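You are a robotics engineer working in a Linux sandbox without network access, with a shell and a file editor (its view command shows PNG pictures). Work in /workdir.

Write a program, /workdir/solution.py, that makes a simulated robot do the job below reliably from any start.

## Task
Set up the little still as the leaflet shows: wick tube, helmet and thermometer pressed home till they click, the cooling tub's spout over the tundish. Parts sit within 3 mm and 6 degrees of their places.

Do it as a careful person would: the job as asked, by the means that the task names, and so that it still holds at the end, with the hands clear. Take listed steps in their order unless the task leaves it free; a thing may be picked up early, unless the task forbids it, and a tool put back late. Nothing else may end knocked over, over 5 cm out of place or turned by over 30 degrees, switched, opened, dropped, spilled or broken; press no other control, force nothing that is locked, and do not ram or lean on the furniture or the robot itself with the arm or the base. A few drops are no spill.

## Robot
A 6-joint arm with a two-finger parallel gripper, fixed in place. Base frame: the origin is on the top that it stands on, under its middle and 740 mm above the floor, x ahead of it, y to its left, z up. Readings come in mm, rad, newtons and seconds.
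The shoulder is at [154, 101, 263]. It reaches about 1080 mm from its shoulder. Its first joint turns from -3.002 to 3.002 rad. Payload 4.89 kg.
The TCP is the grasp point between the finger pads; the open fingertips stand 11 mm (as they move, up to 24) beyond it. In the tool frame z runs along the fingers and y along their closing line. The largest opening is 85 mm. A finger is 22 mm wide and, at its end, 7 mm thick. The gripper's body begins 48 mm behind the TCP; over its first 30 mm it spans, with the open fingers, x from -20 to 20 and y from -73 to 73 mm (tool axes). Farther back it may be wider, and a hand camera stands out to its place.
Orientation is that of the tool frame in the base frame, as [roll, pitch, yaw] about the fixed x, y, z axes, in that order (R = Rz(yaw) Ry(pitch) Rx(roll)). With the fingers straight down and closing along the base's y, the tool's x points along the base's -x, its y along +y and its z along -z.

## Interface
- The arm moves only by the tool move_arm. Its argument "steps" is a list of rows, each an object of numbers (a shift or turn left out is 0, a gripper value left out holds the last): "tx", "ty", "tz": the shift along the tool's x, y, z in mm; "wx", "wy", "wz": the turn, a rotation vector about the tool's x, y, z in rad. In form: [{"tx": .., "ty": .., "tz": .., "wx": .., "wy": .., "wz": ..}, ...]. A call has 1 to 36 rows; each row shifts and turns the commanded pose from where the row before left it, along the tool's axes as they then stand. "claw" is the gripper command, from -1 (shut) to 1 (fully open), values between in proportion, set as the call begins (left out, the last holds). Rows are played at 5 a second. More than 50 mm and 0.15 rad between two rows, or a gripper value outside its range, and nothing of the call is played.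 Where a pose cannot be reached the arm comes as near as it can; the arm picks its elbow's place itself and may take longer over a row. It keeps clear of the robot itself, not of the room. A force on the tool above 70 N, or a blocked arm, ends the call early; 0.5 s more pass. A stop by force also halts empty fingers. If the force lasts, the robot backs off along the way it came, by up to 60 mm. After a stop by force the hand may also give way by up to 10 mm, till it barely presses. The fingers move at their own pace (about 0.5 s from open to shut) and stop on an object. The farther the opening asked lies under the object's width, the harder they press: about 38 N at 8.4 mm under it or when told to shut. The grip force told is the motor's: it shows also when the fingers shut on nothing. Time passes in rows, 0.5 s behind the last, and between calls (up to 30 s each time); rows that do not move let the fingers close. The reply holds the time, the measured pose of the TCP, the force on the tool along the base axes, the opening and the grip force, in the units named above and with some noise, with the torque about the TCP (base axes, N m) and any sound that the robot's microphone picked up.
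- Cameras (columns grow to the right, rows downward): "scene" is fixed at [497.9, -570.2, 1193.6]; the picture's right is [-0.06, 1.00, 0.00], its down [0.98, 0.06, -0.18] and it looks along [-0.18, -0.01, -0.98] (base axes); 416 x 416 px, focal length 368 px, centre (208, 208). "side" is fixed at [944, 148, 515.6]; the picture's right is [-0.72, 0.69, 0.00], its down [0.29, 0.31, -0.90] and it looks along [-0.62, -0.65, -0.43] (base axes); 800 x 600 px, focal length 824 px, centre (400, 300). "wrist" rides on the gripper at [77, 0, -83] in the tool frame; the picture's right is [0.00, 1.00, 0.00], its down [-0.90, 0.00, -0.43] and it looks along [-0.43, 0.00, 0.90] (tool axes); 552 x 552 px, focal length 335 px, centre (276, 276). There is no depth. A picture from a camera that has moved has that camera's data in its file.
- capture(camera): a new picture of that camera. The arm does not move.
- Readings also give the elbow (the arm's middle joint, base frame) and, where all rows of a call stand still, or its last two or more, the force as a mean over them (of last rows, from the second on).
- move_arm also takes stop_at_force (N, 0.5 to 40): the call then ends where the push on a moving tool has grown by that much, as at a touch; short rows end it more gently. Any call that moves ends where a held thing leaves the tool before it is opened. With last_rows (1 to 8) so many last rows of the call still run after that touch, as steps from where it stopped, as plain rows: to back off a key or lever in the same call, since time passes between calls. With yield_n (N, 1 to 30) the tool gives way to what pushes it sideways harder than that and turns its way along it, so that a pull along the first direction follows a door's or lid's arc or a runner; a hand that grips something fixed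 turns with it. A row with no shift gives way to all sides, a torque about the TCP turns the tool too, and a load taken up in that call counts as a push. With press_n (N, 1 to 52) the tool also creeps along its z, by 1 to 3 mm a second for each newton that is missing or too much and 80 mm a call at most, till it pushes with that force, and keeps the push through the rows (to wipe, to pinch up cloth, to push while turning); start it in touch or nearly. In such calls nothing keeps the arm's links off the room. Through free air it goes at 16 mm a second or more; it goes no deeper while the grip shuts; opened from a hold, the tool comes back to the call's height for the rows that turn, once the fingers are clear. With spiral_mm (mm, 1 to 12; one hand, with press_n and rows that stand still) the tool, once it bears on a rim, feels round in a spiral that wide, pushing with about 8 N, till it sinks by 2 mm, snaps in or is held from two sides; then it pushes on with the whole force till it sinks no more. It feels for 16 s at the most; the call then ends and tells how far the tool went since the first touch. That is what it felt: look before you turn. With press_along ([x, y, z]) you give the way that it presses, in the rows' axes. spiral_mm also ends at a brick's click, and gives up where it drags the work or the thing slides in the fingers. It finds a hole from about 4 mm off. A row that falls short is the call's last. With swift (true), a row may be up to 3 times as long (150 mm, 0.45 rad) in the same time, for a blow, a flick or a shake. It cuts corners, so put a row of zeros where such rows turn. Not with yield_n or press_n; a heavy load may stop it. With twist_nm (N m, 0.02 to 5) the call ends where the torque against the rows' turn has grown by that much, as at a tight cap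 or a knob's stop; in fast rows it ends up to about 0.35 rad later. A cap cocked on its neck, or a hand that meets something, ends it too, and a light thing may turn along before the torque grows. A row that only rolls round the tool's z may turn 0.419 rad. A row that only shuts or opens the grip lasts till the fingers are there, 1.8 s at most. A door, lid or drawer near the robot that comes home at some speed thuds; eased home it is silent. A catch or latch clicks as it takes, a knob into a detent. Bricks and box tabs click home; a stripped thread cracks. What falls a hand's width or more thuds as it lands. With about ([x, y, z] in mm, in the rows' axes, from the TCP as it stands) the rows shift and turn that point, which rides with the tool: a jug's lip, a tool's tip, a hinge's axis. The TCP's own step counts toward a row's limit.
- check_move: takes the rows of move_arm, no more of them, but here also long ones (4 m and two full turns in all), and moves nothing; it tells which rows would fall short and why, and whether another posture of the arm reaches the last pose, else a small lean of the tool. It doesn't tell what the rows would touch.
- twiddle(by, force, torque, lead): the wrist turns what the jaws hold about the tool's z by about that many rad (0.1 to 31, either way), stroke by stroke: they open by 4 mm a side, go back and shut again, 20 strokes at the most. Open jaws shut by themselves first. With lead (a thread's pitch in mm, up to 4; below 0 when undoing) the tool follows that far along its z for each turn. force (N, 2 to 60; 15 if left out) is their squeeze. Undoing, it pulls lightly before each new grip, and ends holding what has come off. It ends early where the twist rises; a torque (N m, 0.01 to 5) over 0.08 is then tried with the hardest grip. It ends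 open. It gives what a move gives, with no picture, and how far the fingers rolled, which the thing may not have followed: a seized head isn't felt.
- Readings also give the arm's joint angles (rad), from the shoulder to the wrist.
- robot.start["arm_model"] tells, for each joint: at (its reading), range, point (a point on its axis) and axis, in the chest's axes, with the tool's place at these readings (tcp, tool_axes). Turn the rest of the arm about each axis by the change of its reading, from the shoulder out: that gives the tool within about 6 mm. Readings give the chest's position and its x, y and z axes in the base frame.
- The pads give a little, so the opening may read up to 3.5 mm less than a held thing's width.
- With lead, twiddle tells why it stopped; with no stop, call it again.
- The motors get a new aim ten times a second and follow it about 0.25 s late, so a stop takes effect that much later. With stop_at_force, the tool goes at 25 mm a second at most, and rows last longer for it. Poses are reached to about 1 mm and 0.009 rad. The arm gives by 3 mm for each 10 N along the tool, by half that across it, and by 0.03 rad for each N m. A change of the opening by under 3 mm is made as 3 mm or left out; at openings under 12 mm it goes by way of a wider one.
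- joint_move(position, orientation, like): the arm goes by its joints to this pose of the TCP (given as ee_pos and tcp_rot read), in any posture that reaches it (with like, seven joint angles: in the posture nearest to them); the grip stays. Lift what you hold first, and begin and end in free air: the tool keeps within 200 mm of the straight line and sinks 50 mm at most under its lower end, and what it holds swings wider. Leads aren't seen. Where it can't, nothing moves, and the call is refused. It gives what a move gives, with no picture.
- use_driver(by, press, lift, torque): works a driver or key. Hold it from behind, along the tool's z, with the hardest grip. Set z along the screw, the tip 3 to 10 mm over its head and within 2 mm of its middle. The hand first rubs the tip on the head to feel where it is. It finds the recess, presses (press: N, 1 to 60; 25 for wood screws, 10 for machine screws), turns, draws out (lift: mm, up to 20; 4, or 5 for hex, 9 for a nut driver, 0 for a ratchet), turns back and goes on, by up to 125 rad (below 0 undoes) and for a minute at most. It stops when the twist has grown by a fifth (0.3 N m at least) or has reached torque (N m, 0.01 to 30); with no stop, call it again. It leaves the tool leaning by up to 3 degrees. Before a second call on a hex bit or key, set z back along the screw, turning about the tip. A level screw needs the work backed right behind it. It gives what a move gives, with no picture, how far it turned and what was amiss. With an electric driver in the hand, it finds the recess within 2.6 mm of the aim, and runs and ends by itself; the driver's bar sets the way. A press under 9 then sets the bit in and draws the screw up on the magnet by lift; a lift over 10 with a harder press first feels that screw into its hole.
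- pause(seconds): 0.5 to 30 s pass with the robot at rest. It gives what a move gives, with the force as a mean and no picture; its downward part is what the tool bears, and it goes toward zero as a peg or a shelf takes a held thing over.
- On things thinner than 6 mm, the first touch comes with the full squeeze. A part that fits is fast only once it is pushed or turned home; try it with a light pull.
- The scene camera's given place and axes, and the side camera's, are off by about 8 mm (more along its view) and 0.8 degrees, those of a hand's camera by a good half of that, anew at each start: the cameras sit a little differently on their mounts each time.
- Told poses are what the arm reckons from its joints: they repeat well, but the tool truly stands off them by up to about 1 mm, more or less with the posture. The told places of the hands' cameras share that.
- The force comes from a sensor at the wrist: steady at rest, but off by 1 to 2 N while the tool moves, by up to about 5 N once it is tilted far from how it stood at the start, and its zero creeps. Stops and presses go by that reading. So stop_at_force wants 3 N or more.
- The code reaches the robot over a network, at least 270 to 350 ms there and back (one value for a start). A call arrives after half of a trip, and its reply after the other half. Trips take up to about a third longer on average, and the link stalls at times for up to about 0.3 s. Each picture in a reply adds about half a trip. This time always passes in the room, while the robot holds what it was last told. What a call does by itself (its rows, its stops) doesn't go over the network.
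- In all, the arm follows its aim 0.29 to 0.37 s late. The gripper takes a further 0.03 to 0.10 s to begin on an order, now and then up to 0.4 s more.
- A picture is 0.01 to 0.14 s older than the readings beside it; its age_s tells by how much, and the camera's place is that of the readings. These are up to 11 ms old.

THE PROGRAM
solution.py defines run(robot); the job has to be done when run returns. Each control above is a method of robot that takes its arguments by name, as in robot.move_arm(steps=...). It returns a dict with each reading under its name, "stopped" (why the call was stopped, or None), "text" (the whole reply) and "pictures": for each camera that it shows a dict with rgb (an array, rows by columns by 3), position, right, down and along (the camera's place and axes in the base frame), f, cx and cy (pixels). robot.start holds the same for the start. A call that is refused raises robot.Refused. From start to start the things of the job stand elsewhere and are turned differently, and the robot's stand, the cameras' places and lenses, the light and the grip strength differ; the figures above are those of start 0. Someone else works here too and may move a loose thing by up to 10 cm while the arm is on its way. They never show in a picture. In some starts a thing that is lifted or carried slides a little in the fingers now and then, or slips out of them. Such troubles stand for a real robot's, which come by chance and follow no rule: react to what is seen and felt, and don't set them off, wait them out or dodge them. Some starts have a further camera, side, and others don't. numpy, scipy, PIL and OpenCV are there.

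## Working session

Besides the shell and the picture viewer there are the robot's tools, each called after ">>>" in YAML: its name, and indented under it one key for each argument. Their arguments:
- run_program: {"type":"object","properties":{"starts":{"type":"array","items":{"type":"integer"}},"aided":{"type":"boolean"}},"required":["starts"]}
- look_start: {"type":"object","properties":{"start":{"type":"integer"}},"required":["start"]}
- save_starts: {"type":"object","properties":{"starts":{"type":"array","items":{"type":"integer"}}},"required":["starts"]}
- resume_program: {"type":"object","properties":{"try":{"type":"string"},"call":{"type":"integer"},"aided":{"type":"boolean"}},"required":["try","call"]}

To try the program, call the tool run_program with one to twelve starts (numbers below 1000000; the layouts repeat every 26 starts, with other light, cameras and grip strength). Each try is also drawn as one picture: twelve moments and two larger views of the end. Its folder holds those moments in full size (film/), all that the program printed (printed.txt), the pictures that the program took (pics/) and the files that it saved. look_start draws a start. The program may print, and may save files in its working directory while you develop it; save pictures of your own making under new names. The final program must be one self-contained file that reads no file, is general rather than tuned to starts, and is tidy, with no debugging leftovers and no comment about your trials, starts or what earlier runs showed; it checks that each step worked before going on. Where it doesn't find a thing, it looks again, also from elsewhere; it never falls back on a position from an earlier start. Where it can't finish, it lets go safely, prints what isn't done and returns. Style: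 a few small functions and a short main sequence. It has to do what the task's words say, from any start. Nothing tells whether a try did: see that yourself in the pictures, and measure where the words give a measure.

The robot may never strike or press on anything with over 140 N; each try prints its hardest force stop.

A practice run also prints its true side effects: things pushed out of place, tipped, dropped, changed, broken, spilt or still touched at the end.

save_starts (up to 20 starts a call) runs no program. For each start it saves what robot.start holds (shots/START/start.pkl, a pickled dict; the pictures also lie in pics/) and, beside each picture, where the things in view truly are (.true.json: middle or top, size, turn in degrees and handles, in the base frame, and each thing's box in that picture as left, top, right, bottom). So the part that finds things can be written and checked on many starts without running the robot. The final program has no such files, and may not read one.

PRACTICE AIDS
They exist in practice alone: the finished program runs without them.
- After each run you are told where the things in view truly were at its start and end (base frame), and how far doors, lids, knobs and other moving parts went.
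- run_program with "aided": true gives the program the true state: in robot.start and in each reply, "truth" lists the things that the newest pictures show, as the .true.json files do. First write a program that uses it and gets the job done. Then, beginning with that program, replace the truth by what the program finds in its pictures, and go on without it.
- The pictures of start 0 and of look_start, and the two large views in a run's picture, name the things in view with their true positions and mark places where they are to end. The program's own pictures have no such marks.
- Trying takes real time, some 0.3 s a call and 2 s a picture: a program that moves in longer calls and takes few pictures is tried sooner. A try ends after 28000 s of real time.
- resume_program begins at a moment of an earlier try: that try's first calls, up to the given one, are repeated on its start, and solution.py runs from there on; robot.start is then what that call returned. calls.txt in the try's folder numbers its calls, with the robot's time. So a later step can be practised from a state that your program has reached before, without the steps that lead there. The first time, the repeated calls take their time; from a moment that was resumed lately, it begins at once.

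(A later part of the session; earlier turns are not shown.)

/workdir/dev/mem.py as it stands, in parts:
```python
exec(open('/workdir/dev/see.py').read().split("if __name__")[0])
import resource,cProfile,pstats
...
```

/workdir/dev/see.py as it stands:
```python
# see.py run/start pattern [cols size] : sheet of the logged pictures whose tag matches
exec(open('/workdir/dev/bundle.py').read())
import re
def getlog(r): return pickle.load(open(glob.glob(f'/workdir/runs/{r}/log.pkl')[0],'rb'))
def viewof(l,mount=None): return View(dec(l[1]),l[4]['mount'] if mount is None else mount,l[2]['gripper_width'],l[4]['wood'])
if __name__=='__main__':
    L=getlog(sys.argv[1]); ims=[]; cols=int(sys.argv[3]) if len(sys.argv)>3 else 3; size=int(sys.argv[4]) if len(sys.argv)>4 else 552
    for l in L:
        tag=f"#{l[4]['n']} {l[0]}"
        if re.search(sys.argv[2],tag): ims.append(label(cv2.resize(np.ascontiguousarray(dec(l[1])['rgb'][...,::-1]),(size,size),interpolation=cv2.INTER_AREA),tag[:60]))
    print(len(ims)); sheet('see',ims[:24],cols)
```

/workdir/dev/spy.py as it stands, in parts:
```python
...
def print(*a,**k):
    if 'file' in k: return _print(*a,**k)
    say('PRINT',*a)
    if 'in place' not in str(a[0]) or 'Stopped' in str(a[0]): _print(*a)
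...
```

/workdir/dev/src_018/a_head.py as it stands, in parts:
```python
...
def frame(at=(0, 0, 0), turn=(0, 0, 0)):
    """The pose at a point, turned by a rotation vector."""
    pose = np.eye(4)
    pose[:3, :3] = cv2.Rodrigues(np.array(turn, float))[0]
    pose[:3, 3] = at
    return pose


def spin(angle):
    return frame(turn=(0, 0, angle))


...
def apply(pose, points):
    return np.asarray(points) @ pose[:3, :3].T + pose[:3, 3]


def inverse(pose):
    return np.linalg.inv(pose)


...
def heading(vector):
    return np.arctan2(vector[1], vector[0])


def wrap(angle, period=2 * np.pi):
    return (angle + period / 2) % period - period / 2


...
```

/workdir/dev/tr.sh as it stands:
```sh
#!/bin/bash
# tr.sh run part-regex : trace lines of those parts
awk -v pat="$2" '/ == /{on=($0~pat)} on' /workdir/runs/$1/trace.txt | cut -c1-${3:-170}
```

```bash
cd /workdir && export OMP_NUM_THREADS=1 OPENBLAS_NUM_THREADS=1; cp -r src dev/src_019; cat /tmp/p1.txt; cat > dev/ev.sh <<'E'
#!/bin/bash
for d in /workdir/runs/$1*; do echo "--${d##*/} $(tail -1 $d/trace.txt)"; grep -E "PRINT|TRUTH MOVED|push_home $|plan_regrip|find_in_seat|stopped|Traceback" $d/trace.txt | grep -v "in place$" | cut -c1-${2:-190}; done
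E
chmod +x dev/ev.sh; dev/ev.sh 019; dev/tr.sh 019_start9 wick 200
```

```text
trivet r812 | t69 home c4 39/30  1+1s
trivet r885 | t69 home c3 39/30  1+1s
trivet r779 | t69 home c5 39/30  1+1s
trivet r568 | t89 home c8 44/45  1+1s
trivet r827 | t89 home c8 44/45  1+1s
trivet r853 | t89 home c13 32/60  9+1s
trivet r787 | t180->179/179 c10 0/0  93+0s | t180->89/68 c26 45/53  395+2s | t69 home c10 34/45  16+3s
trivet r781 | t180->179/179 c10 0/0  84+1s | t180->89/68 c26 45/53  148+1s | t69 home c10 34/45  8+1s
trivet r820 | t180->89/68 c21 45/53  136+1s | t69->68/68 c10 21/21  62+0s | t69 home c5 24/45  2+1s
--019_start1 #495 END 1038.9 153.916870656
--019_start17 #601 END 1388.1 231.791765598
#473 PRINT worm: there is no free way
--019_start18 #537 END 1184.5 181.533988206
#425    MOVE swan neck:follow<shift<take [] wrist_force: [0.0, 0.7, -0.7] | gripper_width: 0.0 | stopped in row 4: the held thing left the tool
#425 PRINT swan neck: it slipped out of the fingers
--019_start2 #571 END 1193.8 158.387328276
#191    TRUTH MOVED sieve [272.0, -722.0, 16.0] [184.0, -716.0, 16.0] 0
#191 PRINT sieve: it is not where it was
#351    MOVE tundish:follow<travel<put [] wrist_force: [-0.1, 0.2, -0.9] | gripper_width: 0.0 | stopped in row 5: the held thing left the tool
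#351 PRINT tundish: it slipped out of the fingers
--019_start20 #518 END 1101.5 139.180029659
#449    TRUTH MOVED thermometer [400.0, -91.0, 12.0] [396.0, -32.0, 9.0] 48
#449 PRINT thermometer: it is not where it was
--019_start25 #539 END 1078.3 149.741990664
#150 PRINT trivet: it does not sit right
--019_start38 #498 END 1015.6 134.460615708
--019_start52 #617 END 1408.2 262.098957708
#82    TRUTH MOVED tube [416.0, -415.0, 10.0] [471.0, -456.0, 8.0] 90
#82 PRINT wick tube: it is not where it was
#166   plan_regrip cost 11.9 lean 30/11 to [ 453.9 -437.1   31.6] tilt 49 38s
--019_start9 #554 END 1257.3 255.212283413
#76    TRUTH MOVED tub [486.0, -244.0, 34.0] [501.0, -315.0, 34.0] 0
#82 PRINT wick tube: it is not where it was
#85    TRUTH MOVED tub [501.0, -315.0, 34.0] [509.0, -312.0, 34.0] 0
#98    MOVE wick tube:feel<take ['stop_at_force'] wrist_force: [-0.3, 0.1, 1.2] | gripper_width: 29.2 | stops so far: 1, the hardest at 70 N | stopped in row 11: the force on the tool passed
#98 PRINT wick tube: something is in the fingers' way
#382 PRINT tub: it is not where it was
#72 == wick tube 195.8 try 0 err [ 0.7  0.4 -0.5] tilt 0.0/0
#72   plan_move cost 9.8 w 16 lift 14 lean 0/0 at [ 428.7 -319.6   33.1] 24s
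#76    TRUTH MOVED tub [486.0, -244.0, 34.0] [501.0, -315.0, 34.0] 0
#76   locate 0.73 moved [-0.3 -0.1  0. ] err [ 0.4  0.3 -0.5] tilt 0.0/0
#82   locate TROUBLE it is not where it was
#82   take TROUBLE it is not where it was
#82 PRINT wick tube: it is not where it was
#83   let_go 
#85    TRUTH MOVED tub [501.0, -315.0, 34.0] [509.0, -312.0, 34.0] 0
#90   jogged 0.81 -> 0.81 tilt 0 -> 0 at [ 428.2 -319.8    9.5]
#90   study wick tube err [ 0.2  0.2 -0.5] tilt 0.0/0
#90 == wick tube 271.1 try 1 err [ 0.2  0.2 -0.5] tilt 0.0/0
#90   plan_move cost 10.5 w 16 lift 14 lean 15/15 at [ 429.8 -325.6   32.3] 28s
#93   locate 0.86 moved [-0.1  0.1  0. ] err [ 0.1  0.3 -0.5] tilt 0.0/0
#98    MOVE wick tube:feel<take ['stop_at_force'] wrist_force: [-0.3, 0.1, 1.2] | gripper_width: 29.2 | stops so far: 1, the hardest at 70 N | stopped in row 11: the force on the tool passed its limit
#98   take TROUBLE something is in the fingers' way
#98 PRINT wick tube: something is in the fingers' way
#99   let_go 
#106   jogged 0.79 -> 0.79 tilt 0 -> 0 at [ 428.3 -319.6    9.5]
#106   study wick tube err [ 0.3  0.4 -0.5] tilt 0.0/0
#106 == wick tube 343.4 try 2 err [ 0.3  0.4 -0.5] tilt 0.0/0
#106   plan_move cost 11.9 w 16 lift 14 lean 0/0 at [ 428.3 -319.6   33.1] 25s
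#111   locate 0.47 moved [ 0.2 -0.2  0. ] err [ 0.4  0.2 -0.5] tilt 0.0/0
#117   locate 0.60 moved [-0.1  0.   0. ] err [ 0.3  0.2 -0.5] tilt 0.0/0
#123   locate 0.67 moved [-0.   1.1  0. ] err [ 1.3  0.4 -0.5] tilt 0.0/0
#124   take width 16.0 F [ 0.  -0.4 -0.3]
#129   check_hold 0.57 d [-0.  -0.1  1.8] [ 0.  -0.1  0. ] err [-0.4 -0.9 -2.6] tilt 0.2/0
#129   sighted burner [-0.2  0.1] + [-0.2  0.1]
#134   lower True [-0.  -0.1 -0.5] F [ 0.4 -0.4  1.4]
#139    MOVE wick tube:follow<shift<press<seat<put [] wrist_force: [-1.2, 4.5, 24.3] | gripper_width: 16.0 | heard: snap | stops so far: 1, the hardest at 70 N
#139   press clicked True sank [ 0.  -0.7 -1.4] calls 5 F [-0.8  4.7 23.8]
#148   misfit wick tube 0.43 score 0.71 d [0.  1.3 0.7] err [0.  0.5 0.2] tilt 0.3/0
#148   sighted wick tube [0. 0.] + [0. 0.]
#148 PRINT wick tube: in place
```

```bash
cd /workdir && export OMP_NUM_THREADS=1 OPENBLAS_NUM_THREADS=1; python dev/see.py 019_start9 '^#(76|82|85|93|101|111) ' 3 420; grep -n "^ *9[4-9]" runs/019_start9/calls.txt | cut -c1-260 | head
```

```text
6
94:94 309.5 s move_arm
95:95 310.9 s move_arm
96:96 312.3 s move_arm
97:97 313.7 s move_arm
98:98 316.6 s move_arm
99:99 318.4 s move_arm
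```

View /workdir/view/see.png

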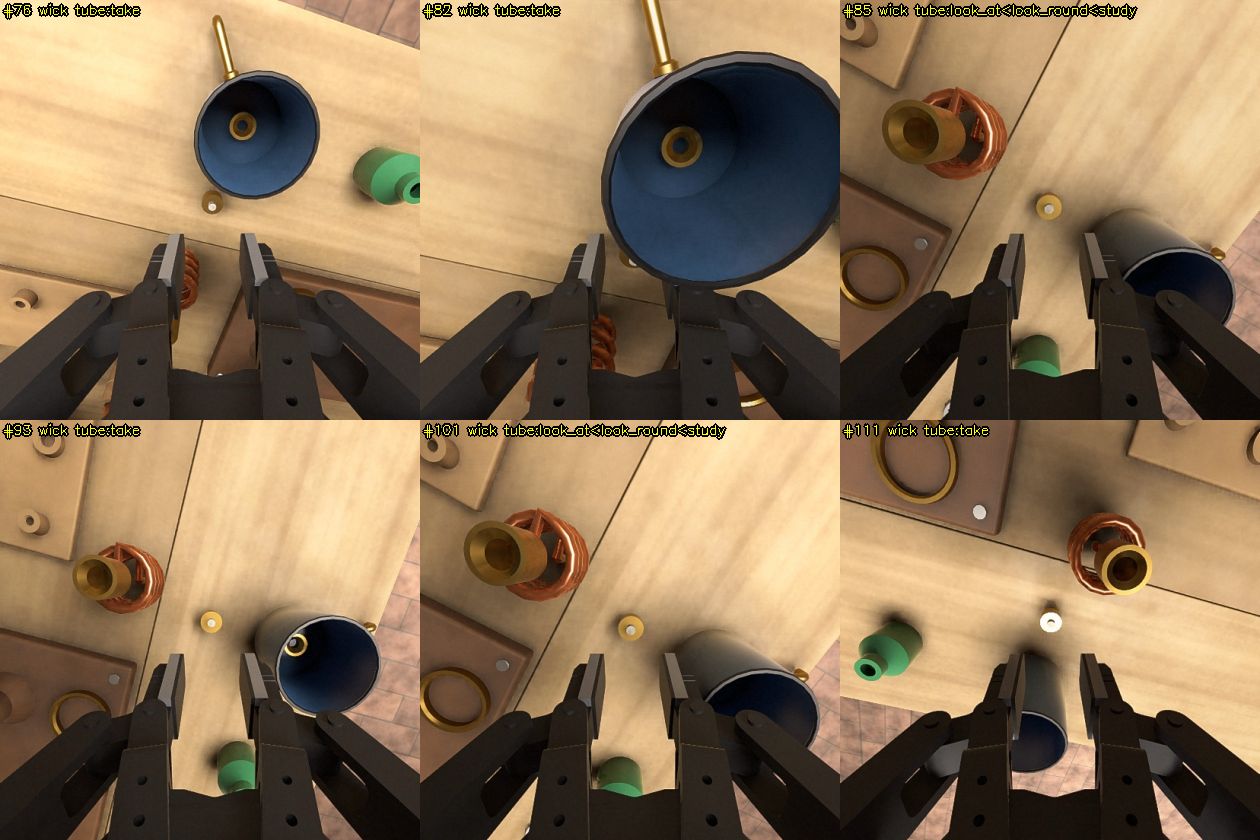

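```bash
cd /workdir && export OMP_NUM_THREADS=1 OPENBLAS_NUM_THREADS=1; dev/tr.sh 019_start17 worm 150 | head -32; dev/tr.sh 019_start25 trivet 150 | head -14;  dev/tr.sh 019_start20 "swan|thermo" 150 | grep -v locate; cat > dev/drift.py <<'E'
# drift.py runs : how the seated stack's true places change
exec(open('/workdir/dev/see.py').read().split("if __name__")[0])
for r in sys.argv[1:]:
    L=getlog(r); last={}; out=[]
    for l in L:
        for t in l[3] or []:
            n=t['name'].split()[-1]
            if n in('burner','trivet','boiler','helmet','pipe','thermometer','worm','tub'):
                v=(*map(int,t['centre']),t['tilt'])
                if n in last and last[n]!=v and t['centre'][2]>dict(burner=30,trivet=49,boiler=114,helmet=175,pipe=204,thermometer=250,worm=136,tub=124)[n] and l[4]['load']is None or n in last and last[n]!=v and np.abs(np.subtract(v,last[n])).max()<4 and l[4]['load'] and l[4]['load'].split()[-1]!=n and t['centre'][2]>60: out.append(f"#{l[4]['n']} {l[0][:14]} {n}{v}")
                last[n]=v
    print(r,*out,sep='\n  ')
E
python dev/drift.py 019_start20 019_start38
```

```text
#472 == worm 1113.5 try 0 err [-0.2 -0.3  0. ] tilt 0.0/0
#472   plan_move cost 4.9 w 20.4 lift 14 lean 15/15 at [ 123.3 -266.5   91.5]
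#473   take TROUBLE there is no free way
#473 PRINT worm: there is no free way
#474   let_go 
#481   jogged 0.45 -> 0.45 tilt 0 -> 0 at [ 121.5 -262.1   42. ]
#481   study worm err [-0.5 -0.1  0. ] tilt 0.0/0
#481 == worm 1151.8 try 1 err [-0.5 -0.1  0. ] tilt 0.0/0
#481   plan_move cost 4.7 w 20.4 lift 14 lean 15/15 at [ 124.  -265.8   91.5]
#485   locate 0.41 moved [ 0.7 -0.2  0. ] err [ 0.1 -0.4  0. ] tilt 0.0/0
#491   locate 0.36 moved [-0.2 -0.2  0. ] err [-0.  -0.6  0. ] tilt 0.0/0
#497   locate 0.35 moved [0.1 0.1 0. ] err [ 0.1 -0.5  0. ] tilt 0.0/0
#498   take width 20.5 F [ 2.3 -1.4 -1.9]
#502   check_hold 0.32 d [-0.5 -0.  -0.4] [ 0.  -0.2 -0. ] err [-0.1 -0.1  1. ] tilt 0.5/1
#502   sighted tub [0.1 0.2] + [-0.4 -0.1]
#508   lower True [ 0.1 -0.4  0.6] F [-0.3 -0.2  1.2]
#510   press clicked False sank [ 0.2 -0.1  0. ] calls 2 F [-1.2  2.  11.5]
#518   misfit worm 0.46 score 0.37 d [-0.   0.8  0.3] err [-0.1  0.2  0.3] tilt 1.9/0
#518   sighted worm [0. 0.] + [-0.1  0.1]
#518 PRINT worm: in place
#111 == trivet 271.8 try 0 err [0.1 0.7 0. ] tilt 0.0/0 yaw 0.0
#111   plan_move cost 1.1 w 14.5 lift 14 lean 15/15 at [ 317.  -885.    79.8]
#114   locate 0.49 moved [-0.2  0.2  0. ] err [-0.1  0.9  0. ] tilt 0.0/0 yaw -0.2
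#120   locate 0.44 moved [-0.1  0.1  0. ] err [-0.1  1.   0. ] tilt 0.0/0 yaw -0.2
#126   locate 0.41 moved [-1.9 -0.7  0. ] err [-0.   0.3 -0. ] tilt 0.0/0 yaw 13.7
#127   take width 13.1 F [ 1.  -0.2 -2.7]
#132   check_hold 0.33 d [ 0.6 -0.2 -0.3] [0.1 0.2 0.3] err [0.1 1.  0.1] tilt 0.3/0 yaw 13.7
#132   sighted base board [-0.1  0.4] + [-0. -0.]
#135   check_hold 0.33 d [ 0.  -0.1 -0. ] [ 0.   0.1 -0. ] err [-0.2  1.6  0.5] tilt 0.2/0 yaw 13.2
#135   sighted base board [0.1 0.6] + [ 0.  -0.1]
#140   lower True [0.2 0.3 0.7] F [-0.5 -0.5  0.4]
#142   press clicked False sank [ 0.2 -0.3 -0.2] calls 2 F [-1.9  3.5 12.3]
#150   misfit trivet 3.32 score 0.49 d [-0.4  0.  -0.2] err [-0.7  0.4 -0.2] tilt 0.2/0 yaw 0.6
#150 PRINT trivet: it does not sit right
#401 == swan neck 833.4 try 0 err [ 0.1 -0.7 -0.7] tilt 0.0/0 yaw -0.0
#401   plan_move cost 3.1 w 8.8 lift 35 lean 4/4 at [ 230.1 -236.1   94.7]
#417   take width 8.7 F [-0.3  0.  -1.6]
#423   check_hold 0.56 d [-0. -0. -0.] [-0.  -0.1  0.1] err [ 1.2 -0.9 -0.4] tilt 0.6/0 yaw 0.4
#423   sighted helmet [0.4 0.1] + [0. 0.]
#423   sighted worm [0.4 0.1] + [ 0.2 -0.1]
#428   lower True [ 0.2 -0.  -0.3] F [-1.   1.9  3. ]
#430   press clicked False sank [ 0.1 -0.2  0. ] calls 2 F [-1.2  3.6 11.5]
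#438   misfit swan neck 0.19 score 0.61 d [-0.   0.4 -0.1] err [ 0.5 -1.4  0.6] tilt 0.7/0 yaw -0.2
#438   sighted swan neck [0. 0.] + [0. 0.]
#438 PRINT swan neck: in place
#438 == thermometer 903.8 try 0 err [1.2 0.2 0. ] tilt 0.0/0
#438   plan_move cost 2.1 w 28 lift 14 lean 0/0 at [401.2 -90.8  32.9]
#449    TRUTH MOVED thermometer [400.0, -91.0, 12.0] [396.0, -32.0, 9.0] 48
#449   take TROUBLE it is not where it was
#449 PRINT thermometer: it is not where it was
#450   let_go 
#456   jogged 0.01 -> 0.01 tilt 0 -> 0 at [400.9 -91.2  12. ]
#456   study thermometer none
#464   jogged 0.56 -> 0.63 tilt 49 -> 49 at [396.8 -32.5   8.6]
#464   identify found [('thermometer', 0.63)] missing []
#464   find_nearby thermometer err [ 0.8 -0.5 -0.4] tilt 49.3/48
#464   search thermometer err [ 0.8 -0.5 -0.4] tilt 49.3/48
#470   jogged 0.62 -> 0.62 tilt 50 -> 50 at [396.8 -32.5   9. ]
#470   study thermometer err [ 0.8 -0.5 -0. ] tilt 50.2/48 11s
#470 == thermometer 996.0 try 2 err [ 0.8 -0.5 -0. ] tilt 50.2/48
#470   plan_move cost 8.5 w 28 lift 17 lean 9/45 at [396.7 -24.9  32.1] 10s
#486   take width 28.1 F [ 0.   0.1 -0.4]
#492   check_hold 0.49 d [0.1 0.1 0. ] [-0.  0.  0.] err [ 0.1  0.4 -0.2] tilt 0.7/1
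#492   sighted swan neck [-0.3 -0. ] + [0. 0.]
#497   lower True [-0.4 -0.1  5. ] F [-1.2 -0.4  1. ]
#502    MOVE thermometer:follow<shift<press<seat<put [] wrist_force: [-0.6, 1.0, 18.4] | gripper_width: 28.1 | heard: snap
#502   press clicked True sank [ 0.2 -0.1 -4.8] calls 5 F [-0.3 -2.1 15.9]
#511   misfit thermometer 0.40 score 0.76 d [-0.9 -0.8 -0.3] err [ 0.8 -0.6 -0.3] tilt 1.1/3
#511   sighted thermometer [0. 0.] + [-0.1  0. ]
#511 PRINT thermometer: in place
#517   misfit tundish 0.29 score 0.73 d [-0.2 -0.4  0.9] err [ 1.2 -0.4  0.4] tilt 0.2/0
#517   recheck 
#518 END 1101.5 139.180029659
019_start20
  #69 burner: burner(290, -579, 32, 0)
  #144 trivet: trivet(290, -579, 51, 0)
  #178 boiler: trivet(290, -580, 51, 0)
  #178 boiler: boiler(290, -580, 116, 0)
  #255 helmet: boiler(289, -581, 116, 0)
  #255 helmet: helmet(289, -581, 177, 0)
  #363 tub: tub(307, -420, 126, 0)
  #399 worm: worm(289, -420, 138, 0)
  #436 swan neck: pipe(289, -501, 206, 0)
  #509 thermometer: pipe(288, -501, 207, 3)
  #509 thermometer: thermometer(287, -581, 252, 3)
019_start38
  #66 burner: burner(290, -580, 32, 0)
  #141 trivet: trivet(290, -580, 51, 0)
  #177 boiler: trivet(290, -581, 51, 0)
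  #177 boiler: boiler(289, -582, 116, 0)
  #258 helmet: boiler(290, -582, 116, 0)
  #258 helmet: helmet(290, -582, 177, 0)
  #369 tub: tub(306, -420, 126, 0)
  #407 worm: worm(290, -421, 138, 0)
  #442 swan neck: pipe(290, -503, 206, 0)
  #489 thermometer: worm(290, -421, 138, 1)
  #489 thermometer: thermometer(290, -582, 252, 1)
```

```bash
cd /workdir && export OMP_NUM_THREADS=1 OPENBLAS_NUM_THREADS=1; cat > dev/final.py <<'E'
# final.py run-glob : last true places against the true axis (taken from the racked pipe at the start); needs an aided spy run
exec(open('/workdir/dev/see.py').read().split("if __name__")[0])
np.set_printoptions(precision=1,suppress=True,linewidth=200,legacy='1.25')
A=(-72.5,12.8); Q=(87.5,12.8); F=(87.5,-47.2)
REF=dict(burner=(*A,32),tube=(*A,52),trivet=(*A,51),boiler=(*A,116),sieve=(*A,149),helmet=(*A,177),flask=(*F,38),tundish=(*F,62),tub=(87.5,-4,126),worm=(*Q,138),pipe=(6.8,12.8,206.4),thermometer=(*A,252))
for d in sorted(glob.glob(f'/workdir/runs/{sys.argv[1]}')):
    try: L=getlog(d.split('/')[-1])
    except Exception: print(d,'no log'); continue
    p=next(x for l in L for x in l[3] or [] if 'pipe' in x['name']); ch=np.array(L[0][2]['chest axes']); yaw=np.round(np.radians(p['yaw'])/(np.pi/2))*np.pi/2+heading(ch[0])
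    B=frame([*p['centre'][:2],0])@spin(yaw)@frame((-306.9,-72.8,0))
    t={x['name'].split()[-1]:x for l in L for x in l[3] or []}; out=[]
    for k,ref in REF.items():
        x=t.get(k)
        if not x: out.append(k+' ?'); continue
        e=apply(inverse(B),x['centre'])-ref; y=np.degrees(wrap(np.radians(x['yaw'])-yaw)) if k=='tub' else 0
        if np.hypot(*e[:2])>float(sys.argv[2] if sys.argv[2:] else 2) or abs(e[2])>1.2 or x['tilt']>2 or abs(y)>2: out.append(f"{k} {e[:2]}{'' if abs(e[2])<1.2 else ' z%.0f'%e[2]}{' t%d'%x['tilt'] if x['tilt']>1 else ''}{' y%d'%y if abs(y)>2 else ''}")
    print(d.split('/')[-1],' | '.join(out))
E
python dev/final.py '01[789]*' 1.7; for r in 019_start2 019_start38 018_start21 018_start13; do dev/tr.sh $r "trivet|boiler" 130 | grep -E "check_hold|sighted|lower|press|misfit"; echo; done
```

```text
017_start23 
017_start29 sieve [ 0.4 -2. ] | tub [ 0.4 -2.2] | worm [ 0.4 -3. ]
017_start4 pipe [2.1 0. ] | thermometer [2.4 0. ]
017_start40 boiler [-0.6 -2. ] | sieve [-0.6 -2. ] | helmet [-0.6 -2. ] | pipe [-0.9 -2. ] | thermometer [-0.6 -2. ]
017_start45 thermometer [-0.6  0. ] t4
017_start48 boiler [ 2.4 -1. ] | helmet [ 2.4 -1. ] | pipe [ 2.1 -1. ] | thermometer [ 1.4 -1. ]
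017_start8 boiler [ 1.4 -1. ] | sieve [ 1.4 -1. ] | helmet [ 1.4 -1. ] | pipe [228.1 144. ] z-200 t90 | thermometer [93.4 74. ] z-243 t47
018_start11 
018_start13 boiler [ 1.4 -1. ] | sieve [ 1.4 -1. ] | helmet [ 1.4 -1. ] | thermometer [ 1.4 -1. ]
018_start16 
018_start21 boiler [ 1.4 -2. ] | sieve [ 0.4 -2. ] | helmet [ 1.4 -2. ] | worm [ 2.4 -0. ] | thermometer [ 1.4 -2. ]
018_start24 boiler [ 1.4 -2. ] | sieve [ 1.4 -2. ] | helmet [ 1.4 -2. ] | worm [ 0.4 -3. ] t3 | pipe [ 1.1 -3. ]
018_start5 worm [0.4 2. ]
018_start7 sieve [2.4 1. ]
018_start8 boiler [ 1.4 -2. ] | sieve [ 1.4 -1. ] | helmet [ 1.4 -2. ] | thermometer [ 0.4 -2. ]
019_start1 sieve [ 1.4 -1. ] | thermometer [ 1.4 -1. ]
019_start17 flask [ 1.4 -1. ]
019_start18 
019_start2 boiler [ 2.4 -1. ] | sieve [ 1.4 -1. ] | helmet [ 2.4 -1. ] | worm [ 1.4 -1. ] | pipe [ 2.1 -1. ] | thermometer [ 2.4 -1. ]
019_start20 boiler [-1.6  1. ] | sieve [-1.6  1. ] | helmet [-1.6  1. ] | pipe [-0.9  2. ] t3 | thermometer [-1.6  3. ] t3
019_start25 
019_start38 pipe [-1.9 -0. ]
019_start52 boiler [ 0.4 -2. ] | sieve [ 0.4 -2. ] | helmet [ 0.4 -2. ]
019_start9 burner [ 1.4 -1. ] | tube [ 1.4 -1. ] | trivet [ 1.4 -1. ] | boiler [ 1.4 -1. ] | sieve [ 1.4 -1. ] | helmet [ 1.4 -1. ] | thermometer [ 1.4 -1. ]
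#129   check_hold 0.37 d [0.2 0.1 0.3] [-0.1  0.1  0.1] err [1.2 0.2 0.1] tilt 0.4/0 yaw -0.7
#129   sighted base board [ 0.2 -0.5] + [-0.1  0.3]
#134   lower True [ 0.8 -0.3  0. ] F [ 0.7 -1.3 -0.2]
#136   press clicked False sank [-0.1 -0.3  0. ] calls 2 F [ 1.8 -0.3 10.8]
#143   misfit trivet 0.23 score 0.46 d [ 0.   0.4 -0.2] err [-0.3  0.4 -0.2] tilt 0.9/0 yaw -0.4
#143   sighted trivet [0. 0.] + [-0.2  0. ]
#164   check_hold 0.46 d [ 0.1  0.2 -0.3] [-0.1  0.1 -0. ] err [ 0.7 -0.1 -0.3] tilt 0.4/0
#164   sighted trivet [ 0.2 -0.1] + [0.1 0.2]
#169   lower True [0.2 0.1 0.3] F [ 0.6 -0.2  1. ]
#172   press clicked False sank [-0.7 -0.7 -0.4] calls 3 F [-0.1  2.2 15.8]
#181   misfit boiler 0.11 score 0.67 d [-0.1  0.3 -0.3] err [-0.   0.6 -0.3] tilt 0.3/0
#181   sighted boiler [0. 0.] + [ 0.  -0.1]

#128   check_hold 0.46 d [ 0.5 -0.2 -0.3] [0.2 0.2 0.4] err [-0.6  0.4  0.2] tilt 0.3/0 yaw -0.4
#128   sighted base board [-0.2 -0.3] + [0.2 0.2]
#133   lower True [0.5 0.3 0.4] F [-0.3  0.1  0. ]
#135   press clicked False sank [ 0.3 -0.1 -0.3] calls 2 F [-0.3  2.  10. ]
#143   misfit trivet 0.12 score 0.54 d [-0.2  0.  -0.1] err [-1.5 -0.5 -0.1] tilt 0.4/0 yaw 0.2
#143   sighted trivet [0. 0.] + [0.  0.1]
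#165   check_hold 0.58 d [ 0.2  0.2 -0.6] [-0.1  0.2 -0. ] err [-1.8  0.5  0.1] tilt 0.4/0
#165   sighted trivet [-0.7  0.5] + [-0.2  0.1]
#170   lower True [ 0.4 -0.6  0.4] F [-0.6 -0.5  0.5]
#172   press clicked False sank [ 0.1 -0.4 -0.1] calls 2 F [-0.6 -1.  13.3]
#179   misfit boiler 0.34 score 0.73 d [-0.3 -1.  -0.2] err [-0.9  0.3 -0.2] tilt 0.2/0
#179   sighted boiler [0. 0.] + [0. 0.]

#133   check_hold 0.40 d [ 0.1 -0.2  1.5] [ 0.2 -0.1  0.3] err [-1.3  0.9 -0.9] tilt 0.3/1 yaw 0.4
#133   sighted base board [-0.1  0.2] + [-0.3  0.1]
#138   lower True [-0.5  0.1 -1.6] F [-0.6  0.3  1.5]
#140   press clicked False sank [-0.1  0.  -0.1] calls 2 F [-0.6  2.8 13.6]
#148   misfit trivet 0.16 score 0.54 d [0.4 0.2 0.1] err [0.8 1.  0.1] tilt 0.6/0 yaw 0.1
#148   sighted trivet [0. 0.] + [0.  0.1]
#170   check_hold 0.56 d [-0.1  0.  -0.2] [-0.  -0.1  0. ] err [ 0.6  0.4 -0.1] tilt 0.2/0
#170   sighted trivet [0.  0.2] + [ 0.1 -0.1]
#175   lower True [ 0.  -0.6  0.1] F [0.4 0.2 0.3]
#177   press clicked False sank [-0.3 -0.3 -0.1] calls 2 F [-0.5  2.5 12.9]
#184   misfit boiler 0.17 score 0.65 d [-0.   0.5  0.4] err [0.7 1.2 0.4] tilt 0.3/0
#184   sighted boiler [0. 0.] + [-0.1  0.1]

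#137   check_hold 0.36 d [ 0.4  0.3 -0.3] [-0.2  0.2 -0.3] err [-1.   0.4  0.4] tilt 0.2/0 yaw 0.5
#137   sighted base board [0.3 0.1] + [-0.2  0.1]
#142   lower True [0.3 0.5 0.4] F [0.  0.  1.1]
#144   press clicked False sank [ 0.2 -0.2 -0.1] calls 2 F [-0.7  3.6 12.7]
#152   misfit trivet 0.18 score 0.50 d [-0.2  0.2 -0.2] err [-1.4 -0.6 -0.2] tilt 0.4/0 yaw 0.1
#152   sighted trivet [0. 0.] + [0.  0.1]
#172   check_hold 0.55 d [0.4 0.1 0.1] [-0.   0.4  0. ] err [-1.3 -0.2  0. ] tilt 0.4/0
#172   sighted trivet [0.3 0.5] + [ 0.1 -0. ]
#177   lower True [ 0.1  0.5 -0.3] F [ 0.4 -0.4  0.1]
#179   press clicked False sank [-0.1 -0.5 -0.1] calls 2 F [-0.5  1.8 11.1]
#187   misfit boiler 0.13 score 0.69 d [ 0.2  0.3 -0.2] err [-1.2 -0.5 -0.2] tilt 0.2/0
#187   sighted boiler [0. 0.] + [ 0. -0.]
```

```bash
cd /workdir && ls && wc -l src/*
```

```text
__pycache__
data
dev
logs
pics
runs
shots
solution.py
src
start0
view
   93 src/a_head.py
  139 src/b_model.py
  196 src/c_parts.py
  243 src/d_view.py
  231 src/e_find.py
  107 src/f_arm.py
  235 src/g_plan.py
  152 src/h_move.py
  152 src/i_look.py
  260 src/j_job.py
 1808 total
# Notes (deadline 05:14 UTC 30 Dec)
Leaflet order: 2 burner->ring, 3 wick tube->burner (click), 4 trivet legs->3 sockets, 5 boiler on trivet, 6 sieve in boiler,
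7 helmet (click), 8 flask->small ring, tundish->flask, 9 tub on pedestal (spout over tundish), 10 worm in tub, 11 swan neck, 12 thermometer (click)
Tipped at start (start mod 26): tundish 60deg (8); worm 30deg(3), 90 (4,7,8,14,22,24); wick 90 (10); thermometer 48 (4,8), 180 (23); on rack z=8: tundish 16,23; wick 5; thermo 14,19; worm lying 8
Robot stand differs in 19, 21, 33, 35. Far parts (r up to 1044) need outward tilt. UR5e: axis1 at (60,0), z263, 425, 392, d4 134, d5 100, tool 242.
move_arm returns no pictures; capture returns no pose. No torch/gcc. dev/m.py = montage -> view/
claw is a call argument. Commanded pose persists between calls (after force stop it lies where the tool got). Fingertip beyond TCP: w85:11, 70:16.3, 50:21, 30:23.9, 0:23.9. Table z=0.
Files >40MB get lost on restarts; run pics may vanish too. Truth 'centre' is bbox centre (tub body = centre+17*(-sin yaw,cos yaw); spout along local -y).
Grip widths: burner 44, boiler neck 56, sieve knob 11.7, helmet collar 20, flask 36, tundish 30, worm collar 20.5, thermo 27.5, trivet ring radial 12.8, pipe 8.8
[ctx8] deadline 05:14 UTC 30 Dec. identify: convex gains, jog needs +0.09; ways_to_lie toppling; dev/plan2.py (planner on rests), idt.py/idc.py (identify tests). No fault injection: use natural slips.
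Run 018 (spy, aided flag; 8,5,7,11,16,21,24,13): all complete. src snapshot dev/src_018
Run 019 (1,2,9,17,18,20,25,38,52): all complete; 9 had a 70N force stop; 17 worm 'no free way'; 20 thermometer 3mm off?
```

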